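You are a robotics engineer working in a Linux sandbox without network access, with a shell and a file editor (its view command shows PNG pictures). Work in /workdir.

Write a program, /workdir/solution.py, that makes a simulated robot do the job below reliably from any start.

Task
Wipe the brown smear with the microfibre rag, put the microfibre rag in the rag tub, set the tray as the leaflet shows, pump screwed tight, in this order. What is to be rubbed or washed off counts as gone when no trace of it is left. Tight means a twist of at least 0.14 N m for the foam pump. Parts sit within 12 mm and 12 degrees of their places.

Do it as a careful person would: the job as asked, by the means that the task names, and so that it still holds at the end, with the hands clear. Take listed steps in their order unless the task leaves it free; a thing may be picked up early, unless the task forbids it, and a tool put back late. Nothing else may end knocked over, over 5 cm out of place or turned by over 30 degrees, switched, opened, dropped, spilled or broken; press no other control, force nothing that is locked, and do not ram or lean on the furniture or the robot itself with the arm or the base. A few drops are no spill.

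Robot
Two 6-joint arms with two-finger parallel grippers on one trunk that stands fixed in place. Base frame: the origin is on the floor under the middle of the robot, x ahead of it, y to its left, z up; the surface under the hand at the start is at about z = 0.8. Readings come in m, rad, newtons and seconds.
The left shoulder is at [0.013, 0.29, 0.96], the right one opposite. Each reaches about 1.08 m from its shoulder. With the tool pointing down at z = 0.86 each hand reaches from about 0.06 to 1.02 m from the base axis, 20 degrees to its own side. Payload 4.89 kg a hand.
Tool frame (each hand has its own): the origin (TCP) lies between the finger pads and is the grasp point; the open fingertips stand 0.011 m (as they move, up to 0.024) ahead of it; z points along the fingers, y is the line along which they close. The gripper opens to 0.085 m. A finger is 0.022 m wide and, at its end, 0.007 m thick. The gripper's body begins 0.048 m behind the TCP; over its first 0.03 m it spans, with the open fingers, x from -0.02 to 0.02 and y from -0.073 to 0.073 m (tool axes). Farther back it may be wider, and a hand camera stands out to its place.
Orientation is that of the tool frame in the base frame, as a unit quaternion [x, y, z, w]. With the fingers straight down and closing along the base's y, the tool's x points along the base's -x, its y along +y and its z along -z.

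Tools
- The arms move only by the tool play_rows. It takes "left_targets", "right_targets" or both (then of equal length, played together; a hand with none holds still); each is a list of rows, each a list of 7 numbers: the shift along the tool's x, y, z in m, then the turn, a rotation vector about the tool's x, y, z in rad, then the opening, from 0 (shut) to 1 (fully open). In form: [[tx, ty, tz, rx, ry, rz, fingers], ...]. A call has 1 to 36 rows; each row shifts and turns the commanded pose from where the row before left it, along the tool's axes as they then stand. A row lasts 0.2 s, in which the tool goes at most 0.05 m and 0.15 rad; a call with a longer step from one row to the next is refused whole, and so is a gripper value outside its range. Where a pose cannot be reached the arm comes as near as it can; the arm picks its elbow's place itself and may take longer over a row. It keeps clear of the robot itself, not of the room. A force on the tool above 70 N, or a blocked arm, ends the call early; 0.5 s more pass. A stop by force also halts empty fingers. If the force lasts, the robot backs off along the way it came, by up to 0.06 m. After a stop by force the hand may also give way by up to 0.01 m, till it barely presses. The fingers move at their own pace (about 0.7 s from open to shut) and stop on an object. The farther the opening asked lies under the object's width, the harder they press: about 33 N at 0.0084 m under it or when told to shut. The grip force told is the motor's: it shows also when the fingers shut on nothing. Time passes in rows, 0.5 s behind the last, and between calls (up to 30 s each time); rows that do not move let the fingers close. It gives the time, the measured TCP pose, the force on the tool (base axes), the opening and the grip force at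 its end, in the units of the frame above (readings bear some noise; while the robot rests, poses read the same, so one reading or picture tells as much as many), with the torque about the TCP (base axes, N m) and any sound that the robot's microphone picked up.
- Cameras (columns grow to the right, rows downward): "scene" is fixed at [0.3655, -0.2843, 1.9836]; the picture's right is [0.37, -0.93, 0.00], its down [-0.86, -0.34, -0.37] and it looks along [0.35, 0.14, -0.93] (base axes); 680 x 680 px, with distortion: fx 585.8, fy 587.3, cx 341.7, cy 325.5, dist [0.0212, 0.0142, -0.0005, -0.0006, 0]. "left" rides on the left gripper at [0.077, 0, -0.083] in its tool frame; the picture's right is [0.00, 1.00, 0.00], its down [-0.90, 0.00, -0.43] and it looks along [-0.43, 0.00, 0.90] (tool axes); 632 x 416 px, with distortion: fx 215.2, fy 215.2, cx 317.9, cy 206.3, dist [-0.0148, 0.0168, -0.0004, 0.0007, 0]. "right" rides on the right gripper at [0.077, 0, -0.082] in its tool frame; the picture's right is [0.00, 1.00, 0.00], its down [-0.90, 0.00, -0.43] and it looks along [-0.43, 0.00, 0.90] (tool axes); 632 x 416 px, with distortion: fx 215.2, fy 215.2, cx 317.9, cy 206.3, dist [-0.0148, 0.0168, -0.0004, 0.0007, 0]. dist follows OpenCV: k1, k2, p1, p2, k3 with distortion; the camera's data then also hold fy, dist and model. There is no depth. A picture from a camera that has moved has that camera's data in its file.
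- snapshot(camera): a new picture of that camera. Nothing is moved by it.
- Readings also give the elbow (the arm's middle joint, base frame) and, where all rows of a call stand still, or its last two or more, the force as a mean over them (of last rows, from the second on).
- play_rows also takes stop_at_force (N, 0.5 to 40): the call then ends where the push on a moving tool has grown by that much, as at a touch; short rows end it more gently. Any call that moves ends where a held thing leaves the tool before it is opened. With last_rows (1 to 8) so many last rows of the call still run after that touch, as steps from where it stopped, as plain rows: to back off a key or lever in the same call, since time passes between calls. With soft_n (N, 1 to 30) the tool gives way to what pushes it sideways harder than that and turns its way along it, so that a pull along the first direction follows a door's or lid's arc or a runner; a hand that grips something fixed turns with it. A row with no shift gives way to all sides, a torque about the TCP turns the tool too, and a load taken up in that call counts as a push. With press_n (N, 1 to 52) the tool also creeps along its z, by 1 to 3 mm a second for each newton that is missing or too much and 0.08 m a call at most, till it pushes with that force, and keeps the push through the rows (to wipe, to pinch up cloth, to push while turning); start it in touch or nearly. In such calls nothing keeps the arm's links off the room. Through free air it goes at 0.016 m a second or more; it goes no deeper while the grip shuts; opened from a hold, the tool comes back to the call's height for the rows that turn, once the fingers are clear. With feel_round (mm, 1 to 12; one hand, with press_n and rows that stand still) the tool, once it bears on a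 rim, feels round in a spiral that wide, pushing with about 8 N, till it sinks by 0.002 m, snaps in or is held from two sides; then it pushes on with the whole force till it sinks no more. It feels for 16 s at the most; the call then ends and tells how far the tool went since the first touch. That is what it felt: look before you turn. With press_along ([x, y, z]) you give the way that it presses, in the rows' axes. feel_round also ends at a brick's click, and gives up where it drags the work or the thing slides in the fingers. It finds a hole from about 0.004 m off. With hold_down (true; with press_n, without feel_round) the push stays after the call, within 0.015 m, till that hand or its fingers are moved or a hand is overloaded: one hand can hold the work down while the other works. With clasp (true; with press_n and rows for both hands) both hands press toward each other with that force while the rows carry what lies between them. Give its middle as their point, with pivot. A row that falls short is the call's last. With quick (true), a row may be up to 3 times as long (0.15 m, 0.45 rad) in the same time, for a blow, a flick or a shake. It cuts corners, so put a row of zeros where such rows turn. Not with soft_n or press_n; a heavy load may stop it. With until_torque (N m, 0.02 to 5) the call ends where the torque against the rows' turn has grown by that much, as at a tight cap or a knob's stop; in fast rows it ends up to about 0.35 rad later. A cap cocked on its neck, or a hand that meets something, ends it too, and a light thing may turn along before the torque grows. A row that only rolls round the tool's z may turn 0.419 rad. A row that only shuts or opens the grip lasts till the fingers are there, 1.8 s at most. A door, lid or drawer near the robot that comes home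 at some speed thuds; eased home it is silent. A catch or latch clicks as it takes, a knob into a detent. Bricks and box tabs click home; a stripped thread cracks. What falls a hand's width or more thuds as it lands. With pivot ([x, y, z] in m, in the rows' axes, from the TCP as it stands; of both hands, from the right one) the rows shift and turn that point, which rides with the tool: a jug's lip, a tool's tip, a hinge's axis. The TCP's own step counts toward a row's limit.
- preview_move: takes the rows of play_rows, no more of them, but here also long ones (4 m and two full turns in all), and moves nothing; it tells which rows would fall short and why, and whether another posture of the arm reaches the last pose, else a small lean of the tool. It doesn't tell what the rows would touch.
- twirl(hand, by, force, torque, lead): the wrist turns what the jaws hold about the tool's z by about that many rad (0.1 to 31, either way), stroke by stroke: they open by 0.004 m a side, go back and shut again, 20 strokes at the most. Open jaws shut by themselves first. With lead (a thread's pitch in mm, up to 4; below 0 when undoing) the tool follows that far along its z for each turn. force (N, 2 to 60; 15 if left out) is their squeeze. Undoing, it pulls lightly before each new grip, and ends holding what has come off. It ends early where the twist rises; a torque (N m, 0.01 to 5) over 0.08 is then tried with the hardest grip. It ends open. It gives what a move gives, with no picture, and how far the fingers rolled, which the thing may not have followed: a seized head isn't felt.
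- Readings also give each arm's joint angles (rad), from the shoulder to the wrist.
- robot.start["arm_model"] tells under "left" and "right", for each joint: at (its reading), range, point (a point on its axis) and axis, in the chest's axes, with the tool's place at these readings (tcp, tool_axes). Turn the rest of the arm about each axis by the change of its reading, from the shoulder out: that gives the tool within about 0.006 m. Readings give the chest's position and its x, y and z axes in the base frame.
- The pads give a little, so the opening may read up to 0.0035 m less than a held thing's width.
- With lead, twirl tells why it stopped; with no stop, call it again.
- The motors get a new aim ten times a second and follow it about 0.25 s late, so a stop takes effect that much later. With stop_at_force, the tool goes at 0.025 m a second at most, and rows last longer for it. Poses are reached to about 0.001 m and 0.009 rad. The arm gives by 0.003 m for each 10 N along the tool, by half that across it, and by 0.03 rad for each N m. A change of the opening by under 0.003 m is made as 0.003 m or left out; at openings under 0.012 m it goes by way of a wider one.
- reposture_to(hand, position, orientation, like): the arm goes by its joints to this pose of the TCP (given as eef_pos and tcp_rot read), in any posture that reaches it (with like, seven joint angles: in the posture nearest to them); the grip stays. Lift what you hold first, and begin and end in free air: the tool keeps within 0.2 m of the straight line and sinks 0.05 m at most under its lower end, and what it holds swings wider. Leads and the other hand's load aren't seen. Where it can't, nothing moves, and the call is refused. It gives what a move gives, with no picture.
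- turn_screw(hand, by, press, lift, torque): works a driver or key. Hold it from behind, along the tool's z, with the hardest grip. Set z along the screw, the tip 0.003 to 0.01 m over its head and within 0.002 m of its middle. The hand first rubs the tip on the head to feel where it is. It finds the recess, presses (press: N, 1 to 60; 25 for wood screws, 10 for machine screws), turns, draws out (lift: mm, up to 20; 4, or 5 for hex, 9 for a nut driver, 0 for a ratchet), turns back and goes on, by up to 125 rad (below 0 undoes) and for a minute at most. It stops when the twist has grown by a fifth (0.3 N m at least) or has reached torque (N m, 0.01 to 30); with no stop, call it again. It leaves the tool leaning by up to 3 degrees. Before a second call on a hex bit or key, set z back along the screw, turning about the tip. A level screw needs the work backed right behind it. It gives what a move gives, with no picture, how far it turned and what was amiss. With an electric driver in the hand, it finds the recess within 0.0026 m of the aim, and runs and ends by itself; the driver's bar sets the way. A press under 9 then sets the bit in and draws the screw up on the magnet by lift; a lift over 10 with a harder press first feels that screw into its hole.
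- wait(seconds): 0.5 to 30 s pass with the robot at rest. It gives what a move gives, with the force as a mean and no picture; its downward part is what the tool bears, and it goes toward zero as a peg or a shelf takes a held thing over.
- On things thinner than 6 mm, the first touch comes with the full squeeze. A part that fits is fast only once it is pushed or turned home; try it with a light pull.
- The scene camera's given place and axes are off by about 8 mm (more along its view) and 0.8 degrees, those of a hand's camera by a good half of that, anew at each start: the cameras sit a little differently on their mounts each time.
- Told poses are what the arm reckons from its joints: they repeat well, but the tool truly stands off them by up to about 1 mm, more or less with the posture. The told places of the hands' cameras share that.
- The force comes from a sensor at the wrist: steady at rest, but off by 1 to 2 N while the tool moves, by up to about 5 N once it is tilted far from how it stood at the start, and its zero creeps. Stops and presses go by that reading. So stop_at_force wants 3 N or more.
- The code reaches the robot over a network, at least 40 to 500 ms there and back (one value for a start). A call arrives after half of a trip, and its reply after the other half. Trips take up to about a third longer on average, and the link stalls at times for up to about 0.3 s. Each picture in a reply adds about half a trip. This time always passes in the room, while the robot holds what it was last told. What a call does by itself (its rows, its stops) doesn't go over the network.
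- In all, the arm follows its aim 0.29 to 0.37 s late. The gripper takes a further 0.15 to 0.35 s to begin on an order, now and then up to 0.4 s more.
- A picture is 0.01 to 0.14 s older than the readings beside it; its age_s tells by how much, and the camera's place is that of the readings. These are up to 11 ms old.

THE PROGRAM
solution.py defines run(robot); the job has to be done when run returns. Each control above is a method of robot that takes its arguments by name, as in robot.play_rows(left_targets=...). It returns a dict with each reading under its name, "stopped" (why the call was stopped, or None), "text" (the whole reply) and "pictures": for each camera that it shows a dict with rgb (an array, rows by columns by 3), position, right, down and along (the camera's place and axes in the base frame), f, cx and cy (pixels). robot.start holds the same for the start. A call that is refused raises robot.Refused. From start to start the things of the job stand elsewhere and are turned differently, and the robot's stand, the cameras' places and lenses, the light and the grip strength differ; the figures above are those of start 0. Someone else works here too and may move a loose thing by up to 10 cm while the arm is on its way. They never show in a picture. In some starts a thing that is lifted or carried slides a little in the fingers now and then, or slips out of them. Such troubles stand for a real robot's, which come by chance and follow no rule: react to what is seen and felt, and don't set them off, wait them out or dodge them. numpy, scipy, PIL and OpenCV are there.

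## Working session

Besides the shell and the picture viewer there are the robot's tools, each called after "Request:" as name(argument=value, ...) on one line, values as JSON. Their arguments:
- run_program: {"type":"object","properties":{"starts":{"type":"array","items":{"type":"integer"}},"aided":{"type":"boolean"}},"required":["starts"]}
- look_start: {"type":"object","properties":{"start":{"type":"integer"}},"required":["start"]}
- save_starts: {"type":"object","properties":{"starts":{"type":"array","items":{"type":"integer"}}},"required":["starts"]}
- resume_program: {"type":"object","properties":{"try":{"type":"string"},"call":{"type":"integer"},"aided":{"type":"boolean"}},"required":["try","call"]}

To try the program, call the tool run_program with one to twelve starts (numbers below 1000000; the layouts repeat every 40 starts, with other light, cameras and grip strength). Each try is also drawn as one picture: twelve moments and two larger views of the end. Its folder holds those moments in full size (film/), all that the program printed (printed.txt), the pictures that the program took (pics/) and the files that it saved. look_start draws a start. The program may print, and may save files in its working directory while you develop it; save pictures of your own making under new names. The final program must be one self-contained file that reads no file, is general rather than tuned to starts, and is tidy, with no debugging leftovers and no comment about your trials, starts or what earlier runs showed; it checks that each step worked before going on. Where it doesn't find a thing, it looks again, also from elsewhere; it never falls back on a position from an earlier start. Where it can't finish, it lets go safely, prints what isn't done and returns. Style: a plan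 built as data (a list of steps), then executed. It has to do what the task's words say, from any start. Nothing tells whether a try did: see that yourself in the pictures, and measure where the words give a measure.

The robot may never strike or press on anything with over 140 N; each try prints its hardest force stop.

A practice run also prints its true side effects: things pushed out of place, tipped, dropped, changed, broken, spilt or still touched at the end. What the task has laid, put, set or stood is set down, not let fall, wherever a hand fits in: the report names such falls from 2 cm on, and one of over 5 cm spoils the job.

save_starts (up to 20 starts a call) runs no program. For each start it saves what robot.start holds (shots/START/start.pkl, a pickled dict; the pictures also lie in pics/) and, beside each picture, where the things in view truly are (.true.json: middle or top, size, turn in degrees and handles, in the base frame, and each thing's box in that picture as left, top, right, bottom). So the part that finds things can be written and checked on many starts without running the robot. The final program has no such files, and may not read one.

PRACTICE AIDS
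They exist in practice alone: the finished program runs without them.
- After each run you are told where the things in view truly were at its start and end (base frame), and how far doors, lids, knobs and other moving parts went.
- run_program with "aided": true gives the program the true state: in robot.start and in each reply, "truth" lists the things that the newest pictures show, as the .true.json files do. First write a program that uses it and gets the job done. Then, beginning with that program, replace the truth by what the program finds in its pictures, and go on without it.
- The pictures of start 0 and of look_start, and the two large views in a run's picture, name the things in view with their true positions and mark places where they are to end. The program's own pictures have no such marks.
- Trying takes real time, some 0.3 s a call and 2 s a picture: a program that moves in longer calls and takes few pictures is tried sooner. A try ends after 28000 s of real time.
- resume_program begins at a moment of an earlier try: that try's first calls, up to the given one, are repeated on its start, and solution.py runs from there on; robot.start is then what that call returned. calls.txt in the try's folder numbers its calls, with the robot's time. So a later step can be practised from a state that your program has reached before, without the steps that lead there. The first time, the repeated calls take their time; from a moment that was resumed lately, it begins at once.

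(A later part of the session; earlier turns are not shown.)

```bash
cd /workdir; ls; ls src; wc -l src/*
```

```text
__pycache__
base.py
cal.pkl
cal2.pkl
col.pkl
crop.py
dev.py
kin.py
mont.py
pics
runs
shape.py
shots
show.py
solution.py
src
start0
t1.py
t2.py
t3.py
t4.py
t5.py
t6.py
t7.py
truth.py
util.py
v
a_geometry.py
b_models.py
c_views.py
d_fitting.py
   88 src/a_geometry.py
  159 src/b_models.py
  138 src/c_views.py
  223 src/d_fitting.py
  608 total
```

```bash
cd /workdir; cat src/a_geometry.py src/b_models.py
```

```text
"""Wipe the smear, put the rag in its tub and set the guest tray as the leaflet shows.

Every thing is known by a model made of convex parts. The hand cameras find the models by
colour and fix them by their outlines; grasps and paths are sampled and checked against the
same models. Poses are 4x4 matrices in the base frame, often in batches.
"""
import cv2
import numpy as np
from scipy.spatial import ConvexHull
from scipy.spatial.transform import Rotation

HANDS = ("left", "right")
COUNTER = 0.8
UP = np.array([0.0, 0.0, 1.0])
RANDOM = np.random.default_rng(1)


# ------------------------------------------------------------------ geometry

def pose(at=(0.0, 0.0, 0.0), turn=(0.0, 0.0, 0.0)):
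    """Poses from positions and rotation vectors."""
    at, turn = np.broadcast_arrays(np.asarray(at, float), np.asarray(turn, float))
    out = np.zeros(at.shape[:-1] + (4, 4))
    matrices = Rotation.from_rotvec(turn.reshape(-1, 3).copy()).as_matrix()
    out[..., :3, :3] = matrices.reshape(at.shape + (3,))
    out[..., :3, 3] = at
    out[..., 3, 3] = 1.0
    return out


def shift(x=0.0, y=0.0, z=0.0):
    return pose(np.stack(np.broadcast_arrays(x, y, z), -1))


def spin(axis, angle):
    """Poses that turn by `angle` about the axis "x", "y" or "z"."""
    return pose(turn=np.multiply.outer(angle, np.eye(3)["xyz".index(axis)]))


def inverse(poses):
    return np.linalg.inv(poses)


def apply(poses, points):
    return points @ np.swapaxes(poses[..., :3, :3], -1, -2) + poses[..., None, :3, 3]


def norm(vectors):
    return np.sqrt(np.sum(np.square(vectors), axis=-1))


def turn_of(poses):
    return Rotation.from_matrix(poses[..., :3, :3]).as_rotvec()


def heading(vector):
    return np.arctan2(vector[..., 1], vector[..., 0])


def wrap(angle, period=2 * np.pi):
    return (angle + period / 2) % period - period / 2


def lean(poses):
    """The angle between the poses' z and the vertical."""
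    return np.arccos(np.clip(poses[..., 2, 2], -1.0, 1.0))


def nudged(start, steps, about):
    """`start` shifted by steps[:3] and turned by steps[3:] about one of its own points."""
    steps = np.asarray(steps, float)
    centre = start[..., :3, :3] @ about + start[..., :3, 3]
    return pose(centre + steps[..., :3], steps[..., 3:]) @ pose(-centre) @ start


def between(start, end, shares):
    """Poses on the straight way from one pose to another."""
    shares = np.asarray(shares, float)[:, None]
    return nudged(start, shares * np.r_[end[:3, 3] - start[:3, 3], turn_of(end @ inverse(start))],
                  np.zeros(3))


def directions(count):
    """Unit vectors spread evenly over the sphere."""
    k = np.arange(count) + 0.5
    z = 1 - 2 * k / count
    flat = np.sqrt(1 - z * z)
    return np.stack([flat * np.cos(2.399963 * k), flat * np.sin(2.399963 * k), z], -1)


# ------------------------------------------------------------------ models

class Part:
    """A convex solid: a rectangle of half sides `core`, grown by the radii of a profile (z, r).

    The role is "solid", "bulk" (solid, but without a clear outline), "patch" (printed on a
    face) or "line" (a thin printed outline). A solid with a `wall` is hollow along its z.
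    """

    def __init__(self, paints, profile, core=(0.0, 0.0), at=None, role="solid", wall=0.0):
        self.paints, self.role, self.wall = tuple(paints.split()), role, wall
        self.flat = role in ("patch", "line")
        at = np.eye(4) if at is None else at
        heights, radii = np.array(profile, float).T
        self.core, self.radius = np.array(core, float), radii.max()
        self.middle = at @ shift(z=(heights.min() + heights.max()) / 2)
        self.half_height = np.ptp(heights) / 2
        count = 4 * int(1 + 45 * np.sqrt(self.radius))
        angle = (np.arange(count) + 0.5) * 2 * np.pi / count
        ring = np.stack([np.cos(angle), np.sin(angle)], -1) / (1 - (np.pi / count) ** 2 / 3)
        self.corners = apply(at, np.vstack(
            [np.c_[np.sign(ring) * self.core + r * ring, np.full(count, z)] for z, r in profile]))
        self.hull = ConvexHull(self.corners)
        self.planes = np.unique(self.hull.equations.round(6), axis=0)

    def holds(self, points):
        return np.max(points @ self.planes[:, :3].T + self.planes[:, 3], axis=1) < 2e-5

    def screens(self, eye, points, depth):
        """Whether the sight lines to the points, drawn out `depth` times, pass through the part."""
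        height = self.planes[:, :3] @ eye + self.planes[:, 3] - 3e-4
        rate = (points - eye) @ self.planes[:, :3].T
        cut = -height / np.where(np.abs(rate) < 1e-9, 1e-9, rate)
        return np.where(rate < 0, cut, 0.0).max(1) < np.where(rate >= 0, cut, np.inf).min(1).clip(max=depth)

    def samples(self, count):
        """Points spread over the surface, and their normals."""
        triangles, normals = self.corners[self.hull.simplices], self.hull.equations[:, :3]
        order = np.argsort(normals[:, 2].round(1) * 100 + heading(normals))
        areas = np.cumsum(norm(np.cross(triangles[:, 1] - triangles[:, 0], triangles[:, 2] - triangles[:, 0]))[order])
        chosen = order[np.searchsorted(areas, (np.arange(count) + 0.5) / count * areas[-1])]
        return np.einsum("nk,nkj->nj", RANDOM.dirichlet(np.ones(3), count), triangles[chosen]), normals[chosen]


def box(paints, low, high, at=None, role="solid"):
    low, high = np.array(low), np.array(high)
    at = (np.eye(4) if at is None else at) @ shift(*(low + high)[:2] / 2)
    return Part(paints, [(low[2], 4e-4), (high[2], 4e-4)], (high - low)[:2] / 2 - 4e-4, at, role)


def patch(paints, z, radius, x=0.0, y=0.0, core=(0.0, 0.0), role="patch"):
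    return Part(paints, [(z - 1e-4, radius), (z + 1e-4, radius)], core, shift(x, y), role)


class Model:
    """A kind of thing, with its origin under its middle and its z up.

    `key` is the paint that gives it away, `symmetry` the number of turns about z in which it
    looks the same (0 for a round thing), and `rests` the ways it can lie other than upright.
    """

    def __init__(self, key, parts, symmetry=0, rests=(), count=220):
        self.key, self.parts, self.symmetry = key, parts, symmetry
        self.solids = [part for part in parts if not part.flat]
        self.corners = np.vstack([part.corners for part in self.solids])
        self.corners = self.corners[ConvexHull(self.corners).vertices]
        self.centre = (self.corners.min(0) + self.corners.max(0)) / 2
        self.reach = norm(self.corners - self.centre).max()
        self.height = self.corners[:, 2].max()
        self.rests = np.array([self.grounded(rest, 0.0) for rest in (np.eye(4), *rests)])
        painted = [part for part in parts if part.role != "line"]
        self.coats = sorted({part.paints for part in painted})
        shares = np.array([part.hull.area for part in painted]) ** 0.6
        samples = []
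        for k, part in enumerate(painted):
            points, normals = part.samples(int(count * shares[k] / shares.sum()) + 2)
            keep = normals @ part.middle[:3, 2] > (0.5 if part.flat else -2)
            for other in painted[k + 1:] if part.flat else painted:
                keep &= ~other.holds(points) | (other is part)
            samples.append((points[keep], normals[keep], np.full(keep.sum(), self.coats.index(part.paints))))
        self.points, self.normals, self.coat_of = (np.concatenate(column) for column in zip(*samples))
        self.halo_normals = directions(80)
        self.halo = self.corners[np.argmax(self.halo_normals @ self.corners.T, axis=1)] + 0.008 * self.halo_normals

    def lowest(self, poses):
        return (poses[..., 2, :3] @ self.corners.T).min(-1) + poses[..., 2, 3]

    def grounded(self, poses, level):
        """The poses raised or lowered till the thing touches the height `level`."""
        return shift(z=level - self.lowest(poses)) @ poses


LYING = spin("y", np.pi / 2)
OVERTURNED = spin("y", np.pi)
HOLE_PITCH, HOLE_FLOOR, TRAY_FLOOR = 0.039, 0.005, 0.004
LEAFLET_SLOPE = spin("y", np.radians(33))


def miniature(paint):
    return Model(paint, [Part(paint, [(0, .0125), (.002, .0135), (.057, .0135), (.063, .0105)]),
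                         Part("white card", [(.064, .011), (.082, .011)])], rests=[LYING], count=140)


MODELS = {
    "tray": Model("brown", [
        Part("brown", [(0, .145), (.022, .1536)], wall=.017),
        Part("brown", [(0, .14), (TRAY_FLOOR, .14)], role="bulk"),
        patch("gold", TRAY_FLOOR, .0302, x=.0848, role="line"),
        patch("gold", TRAY_FLOOR, .0302, x=.0176, y=.089, role="line"),
        patch("gold", TRAY_FLOOR, .0302, x=.0176, y=-.089, role="line"),
        patch("gold", TRAY_FLOOR, .004, core=(.0268, .0385), role="line"),
        patch("gold", TRAY_FLOOR, .004, x=-.0794, core=(.0202, .0612), role="line")], symmetry=1, count=400),
    "tub": Model("blue", [
        Part("blue", [(0, .012), (.044, .015)], (.098, .058), wall=.007),
        Part("blue", [(0, .01), (.004, .01)], (.098, .058), role="bulk")], symmetry=2, count=400),
    "leaflet": Model("white", [
        box("white card", (0, -.21, 0), (.003, .21, .317), LEAFLET_SLOPE)], symmetry=1, count=400),
    "stand": Model("steel", [
        box("steel", (-.025, -.0275, .099), (.025, .0275, .102)),
        box("steel", (-.025, -.0275, 0), (.025, -.0245, .102)),
        box("steel", (-.025, .0245, 0), (.025, .0275, .102)),
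        box("steel", (-.03, -.03, 0), (.03, .03, .003))], symmetry=2),
    "bottle": Model("green", [
        Part("green label", [(0, .025), (.003, .027), (.088, .027), (.104, .015)]),
        Part("green", [(.104, .014), (.125, .014)], wall=.003)], rests=[LYING]),
    "pump": Model("mint", [
        Part("tube glass", [(0, .0022), (.07, .0022)]),
        Part("white card", [(.069, .004), (.078, .009), (.093, .009)]),
        Part("white card", [(.093, .0183), (.1145, .0183), (.119, .012)]),
        Part("white card", [(.119, .0055), (.1375, .0055)]),
        Part("mint", [(.1375, .0097), (.151, .0115)]),
        Part("mint", [(.151, .0115), (.157, .0157), (.162, .0145), (.165, .009)]),
        Part("mint", [(.01, .005), (.0345, .004)], at=shift(z=.158) @ LYING)],
        symmetry=1, rests=[spin("y", np.radians(78)), spin("x", np.radians(93)), spin("x", np.radians(-93))]),
    "dish": Model("teal", [
        Part("teal", [(0, .006), (.013, .008), (.016, .007)], (.0195, .031), wall=.004),
        Part("teal", [(0, .005), (.003, .005)], (.0195, .031), role="bulk")],
        symmetry=2, rests=[OVERTURNED], count=300),
    "soap": Model("yellow", [
        Part("yellow", [(0, .002), (.0015, .005), (.005, .006), (.017, .006), (.0205, .005), (.022, .002)],
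             (.013, .024))], symmetry=2, rests=[LYING], count=140),
    "glass": Model("glass", [Part("glass murk", [(0, .0215), (.085, .026)], wall=.003)], rests=[spin("y", 1.52)]),
    "cover": Model("leaf", [
        Part("card white", [(0, .029), (.016, .029)], role="bulk"),
        patch("card white", .016, .029), patch("leaf", .0162, .0075),
        patch("leaf", .0162, .0182, role="line")], rests=[OVERTURNED]),
    "block": Model("wood", [box("wood", (-.021, -.0625, 0), (.021, .0625, .024))]
                   + [patch("hole", .024, .015, y=k * HOLE_PITCH) for k in (-1, 0, 1)],
                   symmetry=2, rests=[LYING, OVERTURNED]),
    "orange": miniature("orange"), "blue": miniature("blue"), "pink": miniature("pink"),
}
OPEN_PADS = Model("black", [
    Part("black steel murk", profile, core, shift(z=z) @ spin("x", side * np.pi / 2), role)
    for side in (-1, 1) for profile, core, z, role in (
        ([(.0426, .005), (.0496, .005)], (.006, .015), -.0094, "solid"),
        ([(.047, .001), (.06, .001)], (.012, .02), -.012, "bulk"),
        ([(.04, .001), (.06, .001)], (.014, .01), -.033, "bulk"))], count=8)
```

```bash
cd /workdir; cat src/c_views.py src/d_fitting.py
```

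```text
# ------------------------------------------------------------------ pictures

# Colours are (log red/green, log blue/green, log brightness), taken against the counter's.
# Each paint: its colour in the light and in the shade, its scatter in hue and in brightness,
# and how common it is.
PAINTS = {
    "counter": ((0, 0, .06), (.02, -.035, -.35), .012, .11, 6),
    "smear": ((.035, -.05, -.3), (.10, -.17, -.85), .018, .11, 1),
    "glass": ((-.045, .02, -.22), (-.11, .02, -.55), .022, .13, 1),
    "murk": ((-.1, .07, -.65), (.0, .03, -1.1), .035, .13, .5),
    "rag": ((-.1, -.05, -.35), (-.1, -.065, -1.0), .018, .11, 1),
    "purple": ((.03, .27, -.4), (.08, .25, -1.2), .04, .2, .5),
    "brown": ((.11, -.06, -.8), (.19, -.27, -1.55), .04, .14, 3),
    "white": ((-.015, .125, .4), (0, .07, -.35), .02, .13, 1),
    "card": ((-.02, .085, .34), (-.01, .03, -.08), .015, .11, .7),
    "steel": ((-.01, .065, -.28), (0, .04, -1.0), .03, .11, 1),
    "black": ((0, .04, -1.45), (0, 0, -2.9), .07, .15, 2),
    "yellow": ((.035, -.17, .2), (.07, -.27, -.55), .028, .18, 1),
    "label": ((-.03, -.13, .1), (.0, -.3, -.7), .028, .18, .5),
    "green": ((-.33, -.16, -.35), (-.55, -.4, -1.5), .07, .3, 1),
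    "leaf": ((-.08, -.16, -.15), (-.16, -.4, -.65), .035, .2, 1),
    "mint": ((-.26, .03, .35), (-.37, -.05, -.5), .045, .18, 1),
    "tube": ((-.06, .05, .25), (-.08, .0, -.15), .018, .12, .3),
    "teal": ((-.2, .14, -.6), (-.56, .08, -1.4), .06, .3, 1),
    "blue": ((-.22, .33, -.35), (-.64, .55, -.9), .06, .4, 1),
    "pink": ((.25, .12, -.2), (.62, .35, -.55), .06, .38, 1),
    "orange": ((.3, -.36, -.2), (.45, -.75, -.75), .055, .28, 1),
    "wood": ((.225, -.17, -.35), (.30, -.4, -1.15), .04, .16, 1),
    "hole": ((.28, -.25, -1.4), (.5, -.65, -2.6), .09, .2, 1),
}
SHOWS_COUNTER = ("counter", "smear", "glass")
GROUND = ("counter", "smear", "brown")


def blurred(image, sigma):
    return cv2.GaussianBlur(image, (0, 0), sigma)


def sampled(image, pixels):
    """The image's values at a grid of pixel positions; zero outside it."""
    return cv2.remap(image, pixels.astype(np.float32), None, cv2.INTER_LINEAR)


class Camera:
    """What is learnt of a hand camera: how it sits on the tool, and how it sees the counter."""

    def __init__(self, picture, tool):
        told = pose(picture["position"], Rotation.from_matrix(
            np.array([picture["right"], picture["down"], picture["along"]], float).T).as_rotvec())
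        self.told_mount = self.mount = inverse(tool) @ told
        self.focal = np.array([picture["f"], picture.get("fy", picture["f"])])
        self.centre = np.array([picture["cx"], picture["cy"]])
        self.shape = picture["rgb"].shape[:2]
        lens = np.array([[self.focal[0], 0, self.centre[0]], [0, self.focal[1], self.centre[1]], [0, 0, 1]])
        self.maps = u, v = cv2.initUndistortRectifyMap(
            lens, np.array(picture.get("dist", [0.0] * 5), float), None, lens, self.shape[::-1], cv2.CV_32FC1)
        self.blind = (u < 1) | (v < 1) | (u > self.shape[1] - 2) | (v > self.shape[0] - 2)
        self.pixels = np.stack(np.meshgrid(np.arange(self.shape[1]), np.arange(self.shape[0])), -1)
        self.counter_colour = None


class View:
    """One picture, freed of distortion and colour cast, with the chance of each paint at each pixel."""

    def __init__(self, camera, picture, tool):
        self.camera, self.tool = camera, tool
        rgb = cv2.remap(picture["rgb"].astype(np.float32), *camera.maps, cv2.INTER_CUBIC,
                        borderMode=cv2.BORDER_REPLICATE).clip(0, 255)
        x, y, _ = np.moveaxis(self.on_level(camera.pixels, COUNTER), -1, 0)
        worktop = (x > 0.3) & (x < 1.15) & (y > -0.8) & (y < 0.5)
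        if camera.counter_colour is None:
            colours = rgb[worktop & (x > 0.45) & (rgb.sum(-1) > 0.5 * np.percentile(rgb.sum(-1), 90))]
            camera.counter_colour = np.median(colours, axis=0)
        self.colour = rgb / camera.counter_colour
        red, green, blue = np.moveaxis(np.log(blurred(self.colour, 0.8) + 0.02), -1, 0)
        self.tone = np.stack([red - green, blue - green, (red + green + blue) / 3], -1)
        self.ground = self.counter_tone(worktop)
        self.chances = self.classify(worktop)
        self.unseen = camera.blind.copy()

    def counter_tone(self, worktop):
        """The colour that the bare counter would have at each pixel, with its light and glare."""
        tone, worktop = self.tone[::4, ::4], worktop[::4, ::4]
        a, b, light = np.moveaxis(tone, -1, 0)
        bare = (worktop & (np.abs(a + 0.15 * b) < 0.025) & (light > -0.5)
                & (np.abs(b - 0.1 * light - 0.2 * np.maximum(light - 0.1, 0)) < 0.035))
        bare &= cv2.morphologyEx(np.ascontiguousarray(light), cv2.MORPH_GRADIENT, np.ones((3, 3))) < 0.2
        count, patches = cv2.connectedComponents(bare.astype(np.uint8), connectivity=4)
        yellowish = np.bincount(patches.ravel(), (b < 0.035).ravel(), count) / np.bincount(patches.ravel()).clip(1)
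        bare &= yellowish[patches] > 0.2
        for slack in (0.12, 0.07, 0.07):
            weight = bare.astype(np.float32)[..., None]
            near, far = ((blurred(tone * weight, sigma), blurred(weight, sigma)[..., None]) for sigma in (4, 16))
            ground = (near[0] + 0.1 * far[0]) / (near[1] + 0.1 * far[1] + 1e-5)
            bare &= light > ground[..., 2] - slack
        return cv2.resize(ground, self.camera.shape[::-1], interpolation=cv2.INTER_LINEAR)

    def classify(self, worktop):
        plain = worktop & (np.abs(self.tone - self.ground).max(-1) < 0.08)
        rough = self.tone[..., 1] - blurred(self.tone[..., 1], 3.0)
        grain = 1.6 * np.median(np.abs(rough[plain])) if plain.any() else 0.01
        noise = (grain * np.exp(-self.tone[..., 2])) ** 2
        planes = {True: cv2.split(self.tone - self.ground), False: cv2.split(self.tone)}
        likely = {}
        for name, (lit, shaded, scatter, light_scatter, share) in PAINTS.items():
            scale = np.array([1.25, 1.0, scatter / light_scatter])
            way = (np.array(shaded) - lit) * scale
            off = [(plane - start) * float(s) for plane, start, s in zip(planes[name in SHOWS_COUNTER], lit, scale)]
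            along = sum(o * float(w) for o, w in zip(off, way / (way @ way))).clip(0, 1)
            variance = noise + scatter ** 2
            miss = 1 + sum((o - along * float(w)) ** 2 for o, w in zip(off, way)) / (8 * variance)
            miss *= miss
            likely[name] = share / (variance * miss * miss * miss)
        total = sum(likely.values()) + 1.5
        return {name: (value / total * 255).astype(np.uint8) for name, value in likely.items()}

    def chance(self, paints):
        return sum(self.chances[name].astype(np.float32) for name in paints) / 255

    @property
    def pose(self):
        return self.tool @ self.camera.mount

    @property
    def eye(self):
        return self.pose[:3, 3]

    def project(self, points):
        local = (points - self.eye) @ self.pose[:3, :3]
        return local[..., :2] / np.maximum(local[..., 2:], 1e-3) * self.camera.focal + self.camera.centre

    def on_level(self, pixels, level):
        """Where the pixels' rays meet the height `level`."""
        axes = self.pose[:3, :3].T
        rays = (pixels - self.camera.centre) / self.camera.focal @ axes[:2] + axes[2]
        return self.eye + rays * ((level - self.eye[2]) / np.minimum(rays[..., 2], -1e-3))[..., None]


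# ------------------------------------------------------------------ finding models in pictures

def silhouette(view, part, where):
    """The part's corners that lie on its outline in the picture, in their order, and their pixels."""
    pixels = view.project(apply(where, part.corners)).clip(-4000, 4000)
    order = cv2.convexHull(pixels.astype(np.float32), returnPoints=False)[:, 0]
    return part.corners[order], pixels[order]


def covered(view, placed, grow=0):
    """The pixels that the given (model, pose) pairs take up."""
    mask = np.zeros(view.camera.shape, np.uint8)
    for model, where in placed:
        for part in model.solids:
            cv2.fillConvexPoly(mask, silhouette(view, part, where)[1].round().astype(np.int32), 1)
    return cv2.dilate(mask, np.ones((2 * grow + 1,) * 2, np.uint8)) > 0


class Evidence:
    """How far each pixel of a view speaks for each of a model's coats, and against the bare ground."""

    def __init__(self, view, model, masked=False):
        self.view, self.model = view, model
        self.seen = ~(view.unseen | masked)
        layers = []
        for coat in model.coats:
            own = view.chance(coat)
            ground = view.chance([paint for paint in GROUND if paint not in coat] or GROUND[:1])
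            layers.append((own - ground - 0.25 * (1 - own - ground)) * self.seen)
        self.key = view.chance([model.key]) * self.seen
        self.layers = np.pad(np.stack(layers + [self.key, self.seen]), ((0, 0), (1, 1), (1, 1)))

    def look_up(self, poses, points, normals):
        """For points of the model: how squarely they face the camera, and their rows and columns."""
        camera = self.view.camera
        relative = inverse(self.view.pose) @ poses
        local = apply(relative, points)
        facing = -np.sum(normals @ np.swapaxes(relative[:, :3, :3], 1, 2) * local, -1) / norm(local)
        pixels = local[..., :2] / np.maximum(local[..., 2:], 1e-3) * camera.focal + camera.centre + 1.5
        return (facing, pixels[..., 1].clip(0, camera.shape[0] + 1).astype(int),
                pixels[..., 0].clip(0, camera.shape[1] + 1).astype(int))

    def sums(self, poses):
        """Per pose and coat, with the halo last: the summed evidence, the seen weight, the whole weight."""
        model = self.model
        facing, rows, columns = self.look_up(poses, model.points, model.normals)
        weight, groups = facing.clip(0), np.eye(len(model.coats))[model.coat_of]
        body = [(weight * value) @ groups for value in (
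            self.layers[model.coat_of, rows, columns], self.layers[-1, rows, columns], 1.0)]
        facing, rows, columns = self.look_up(poses, model.halo, model.halo_normals)
        weight = (1 - np.abs(facing) / 0.35).clip(0)
        halo = [(weight * value).sum(1) for value in (
            self.layers[-2, rows, columns], self.layers[-1, rows, columns], 1.0)]
        return np.stack([np.c_[b, h] for b, h in zip(body, halo)])


def scores(evidence, poses):
    """How well each pose agrees with the views (-1 to 1), and how many whole views of it there are."""
    sums = [entry.sums(poses) for entry in evidence]
    sight = sum(entry[1, :, :-1].sum(1) / entry[2, :, :-1].sum(1) for entry in sums)
    value, seen, whole = sum(sums)
    means = value / (seen + 0.25 * whole / len(evidence) + 1e-6) * 1.25 ** (1 / np.maximum(sight, 1))[:, None]
    weights = np.sqrt(whole[:, :-1] + 1.0)
    return np.sum(means[:, :-1] * weights, 1) / weights.sum(1) - means[:, -1], sight


def proposals(evidence, rests, level, count=250):
    """Poses that put some key-coloured point of the model on a pixel of that colour."""
    model, view = evidence.model, evidence.view
    strength = blurred(evidence.key, 1.0)
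    strength = (strength > 0.35) * strength / np.sqrt(cv2.blur(strength, (31, 31)) + 0.01)
    if not strength.any():
        return np.zeros((0, 4, 4))
    total = np.cumsum(strength.ravel(), dtype=float)
    pixels = view.camera.pixels.reshape(-1, 2)[np.searchsorted(total, RANDOM.random(count) * total[-1])]
    keyed = np.array([model.key in coat for coat in model.coats])[model.coat_of]
    poses = spin("z", RANDOM.uniform(-np.pi, np.pi, count)) @ rests[RANDOM.integers(len(rests), size=count)]
    points = apply(poses, RANDOM.choice(model.points[keyed], count)[:, None])[:, 0]
    return pose(view.on_level(pixels, level + points[:, 2]) - points) @ poses


FLAT = np.array([1, 1, 0, 0, 0, 1.0])
FREE = np.ones(6)


def climb(evidence, poses, freedom, allowed=None, size=1.0, rounds=6):
    """The best pose that random steps from the given ones lead to, and its score."""
    model = evidence[0].model

    def rate(tried):
        return scores(evidence, tried)[0] - (0 if allowed is None else 2 * ~allowed(tried))

    values = rate(poses)
    for k in range(rounds):
        keep = np.argsort(-values)[:max(3, 24 >> k)]
        scale = size * 0.7 ** k * np.repeat([0.004 + 0.08 * model.reach, 0.3], 3) * freedom
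        steps = RANDOM.normal(size=(240 // len(keep), len(keep), 6)) * scale
        steps[0] = 0
        tried = nudged(poses[keep], steps, model.centre)
        values = rate(tried.reshape(-1, 4, 4)).reshape(steps.shape[:2])
        poses, values = tried[values.argmax(0), np.arange(len(keep))], values.max(0)
    return poses[values.argmax()], values.max()


def outline(view, model, where):
    """Per part, points along its visible outline and their outward normals in the picture."""
    eye = apply(inverse(where), view.eye[None])[0]
    for part in model.parts:
        towards = eye - part.middle[:3, 3]
        if part.role == "bulk" or (part.flat and towards @ part.middle[:3, 2] < 0.25 * norm(towards)):
            continue
        corners, pixels = silhouette(view, part, where)
        if len(corners) < 3:
            continue
        sides = np.roll(pixels, -1, 0) - pixels
        ends = np.r_[0, np.cumsum(norm(sides))]
        along = np.linspace(0, ends[-1], int(np.clip(ends[-1] / 2.5, 6, 150)), endpoint=False)
        k = np.searchsorted(ends, along, side="right") - 1
        share = ((along - ends[k]) / norm(sides)[k])[:, None]
        points = corners[k] * (1 - share) + np.roll(corners, -1, 0)[k] * share
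        keep = np.ones(len(points), bool)
        for other in model.solids:
            if other is not part and not part.flat:
                keep &= ~other.screens(eye, points, 10.0 if other.paints[0] == part.paints[0] else 1.0)
        if keep.any():
            yield part, points[keep], (sides[k] @ [[0, -1], [1, 0]] / norm(sides)[k, None])[keep]


def edge_gaps(view, model, where, reach):
    """Match a model's outline to the edges within `reach` pixels of it.

    Gives the outline's points, the pixels that each moves outward per metre along the base
    axes, the pixels by which it should, and the trust in that.
    """
    offsets = np.arange(-reach - 2, reach + 2.1, 0.5)
    found = [(np.zeros((0, 3)), np.zeros((0, 3)), np.zeros(0), np.zeros(0))]
    for part, points, normals in outline(view, model, where):
        points = apply(where, points)
        grid = view.project(points)[:, None] + offsets[:, None] * normals[:, None]

        def profile(image):
            return sum(sampled(image, grid + k * normals[:, None, ::-1] * [1, -1]) for k in (-1, 0, 1)) / 3

        colour = profile(view.colour)
        if part.role == "line":
            light = colour.mean(-1) * (1 if part.paints == ("gold",) else -1)
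            sharpness = 2 * light[:, 4:-4] - light[:, :-8] - light[:, 8:]
            merit = (light[:, 4:-4] - np.maximum(light[:, :-8], light[:, 8:])) / 0.12
        else:
            sharpness = norm(colour[:, 6:-2] - colour[:, 2:-6])
            own = profile(view.chance(part.paints))
            merit = (own[:, :-8] - own[:, 8:]).clip(0) * np.sqrt(sharpness / 0.15)
        rows = np.arange(len(points))[:, None]
        k = np.argmax(merit * (1 - 0.3 * np.abs(offsets[4:-4]) / reach), 1)[:, None]
        trust = merit[rows, k][:, 0].clip(0, 1) ** 2
        near = (k + np.arange(-2, 3)).clip(1, merit.shape[1] - 2)
        k = near[rows, sharpness[rows, near].argmax(1)[:, None]]
        before, peak, after = sharpness[rows, k + np.arange(-1, 2)].T
        gaps = offsets[4:-4][k[:, 0]] + (0.25 * (before - after) / np.minimum(before - 2 * peak + after, -1e-6)).clip(-0.3, 0.3)
        trust *= sampled((~view.unseen).astype(np.float32), grid[:, [0, -1]]).min(1) > 0.99
        local = (points - view.eye) @ view.pose[:3, :3]
        across = normals * view.camera.focal / local[:, 2:]
        pulls = np.c_[across, -np.sum(across * local[:, :2], 1) / local[:, 2]] @ view.pose[:3, :3].T
        found.append((points, pulls, gaps, trust))
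    return [np.concatenate(column) for column in zip(*found)]


def balance(points, pulls, gaps, trust, reach, about):
    """The normal equations for a shift and a turn about a point that would close the gaps."""
    rows = np.c_[pulls, np.cross(points - about, pulls)]
    weights = trust / (1 + (gaps / (0.3 * reach)) ** 2) ** 2 / 3.0
    return rows.T @ (weights[:, None] * rows), rows.T @ (weights * gaps)


def fitted(views, model, start, slack, axes=np.eye(3), reaches=(5, 3, 2, 2)):
    """The pose near `start` whose outline lies on the pictures' edges, and the share that does.

    `slack` is how far it may shift along, and turn about, each of the axes.
    """
    where, moved = start, np.zeros(6)
    basis = np.kron(np.eye(2), axes) * slack
    for reach in reaches:
        edges = [np.concatenate(c) for c in zip(*(edge_gaps(view, model, where, reach) for view in views))]
        stiffness, force = balance(*edges, reach, apply(where, model.centre[None])[0])
        step = np.linalg.solve(basis.T @ stiffness @ basis + np.eye(6), basis.T @ force - moved)
        moved += step
        where = nudged(where, basis @ step, model.centre)
    gaps, trust = edges[2:]
    return where, np.sum((trust > 0.2) & (np.abs(gaps) < 1.2)) / max(len(gaps), 1)


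def calibrate(views, tray):
    """Correct the cameras' mounts by their views of the tray and of their own open finger pads."""
    cameras = list(dict.fromkeys(view.camera for view in views))
    slack = np.concatenate([[.02, .02, 1e-4, 1e-4, 1e-4, .2]] + [np.repeat([.006, .008], 3)] * len(cameras)
                           + [np.repeat([5e-4, 1.2e-3], 3)] * len(views))
    state = np.zeros(len(slack))
    tools, start = [view.tool for view in views], tray
    for reach in (14, 9, 6, 4, 3, 2, 2, 2):
        stiffness, force = np.diag(slack ** -2.0), -state / slack ** 2
        for k, view in enumerate(views):
            mount = 6 + 6 * cameras.index(view.camera) + np.arange(6)
            stray = 6 + 6 * len(cameras) + 6 * k + np.arange(6)
            for model, where in ((MODELS["tray"], tray), (OPEN_PADS, view.tool)):
                motion = np.zeros((6, len(slack)))
                motion[:, mount] = -np.kron(np.eye(2), view.pose[:3, :3])
                if where is tray:
                    motion[:, stray] = -np.eye(6)
                    motion[:, :6] = np.eye(6)
                    motion[:3, 5] = np.cross(UP, view.eye - tray[:3, 3])
                matrix, vector = balance(*edge_gaps(view, model, where, reach), reach, view.eye)
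                stiffness += motion.T @ matrix @ motion
                force += motion.T @ vector
        state += np.linalg.solve(stiffness, force)
        steps = state.reshape(-1, 6)
        tray = nudged(start, steps[0], np.zeros(3))
        for camera, step in zip(cameras, steps[1:]):
            camera.mount = camera.told_mount @ pose(step[:3], step[3:])
        for view, tool, step in zip(views, tools, steps[1 + len(cameras):]):
            view.tool = nudged(tool, step, view.camera.mount[:3, 3])
    return tray
```

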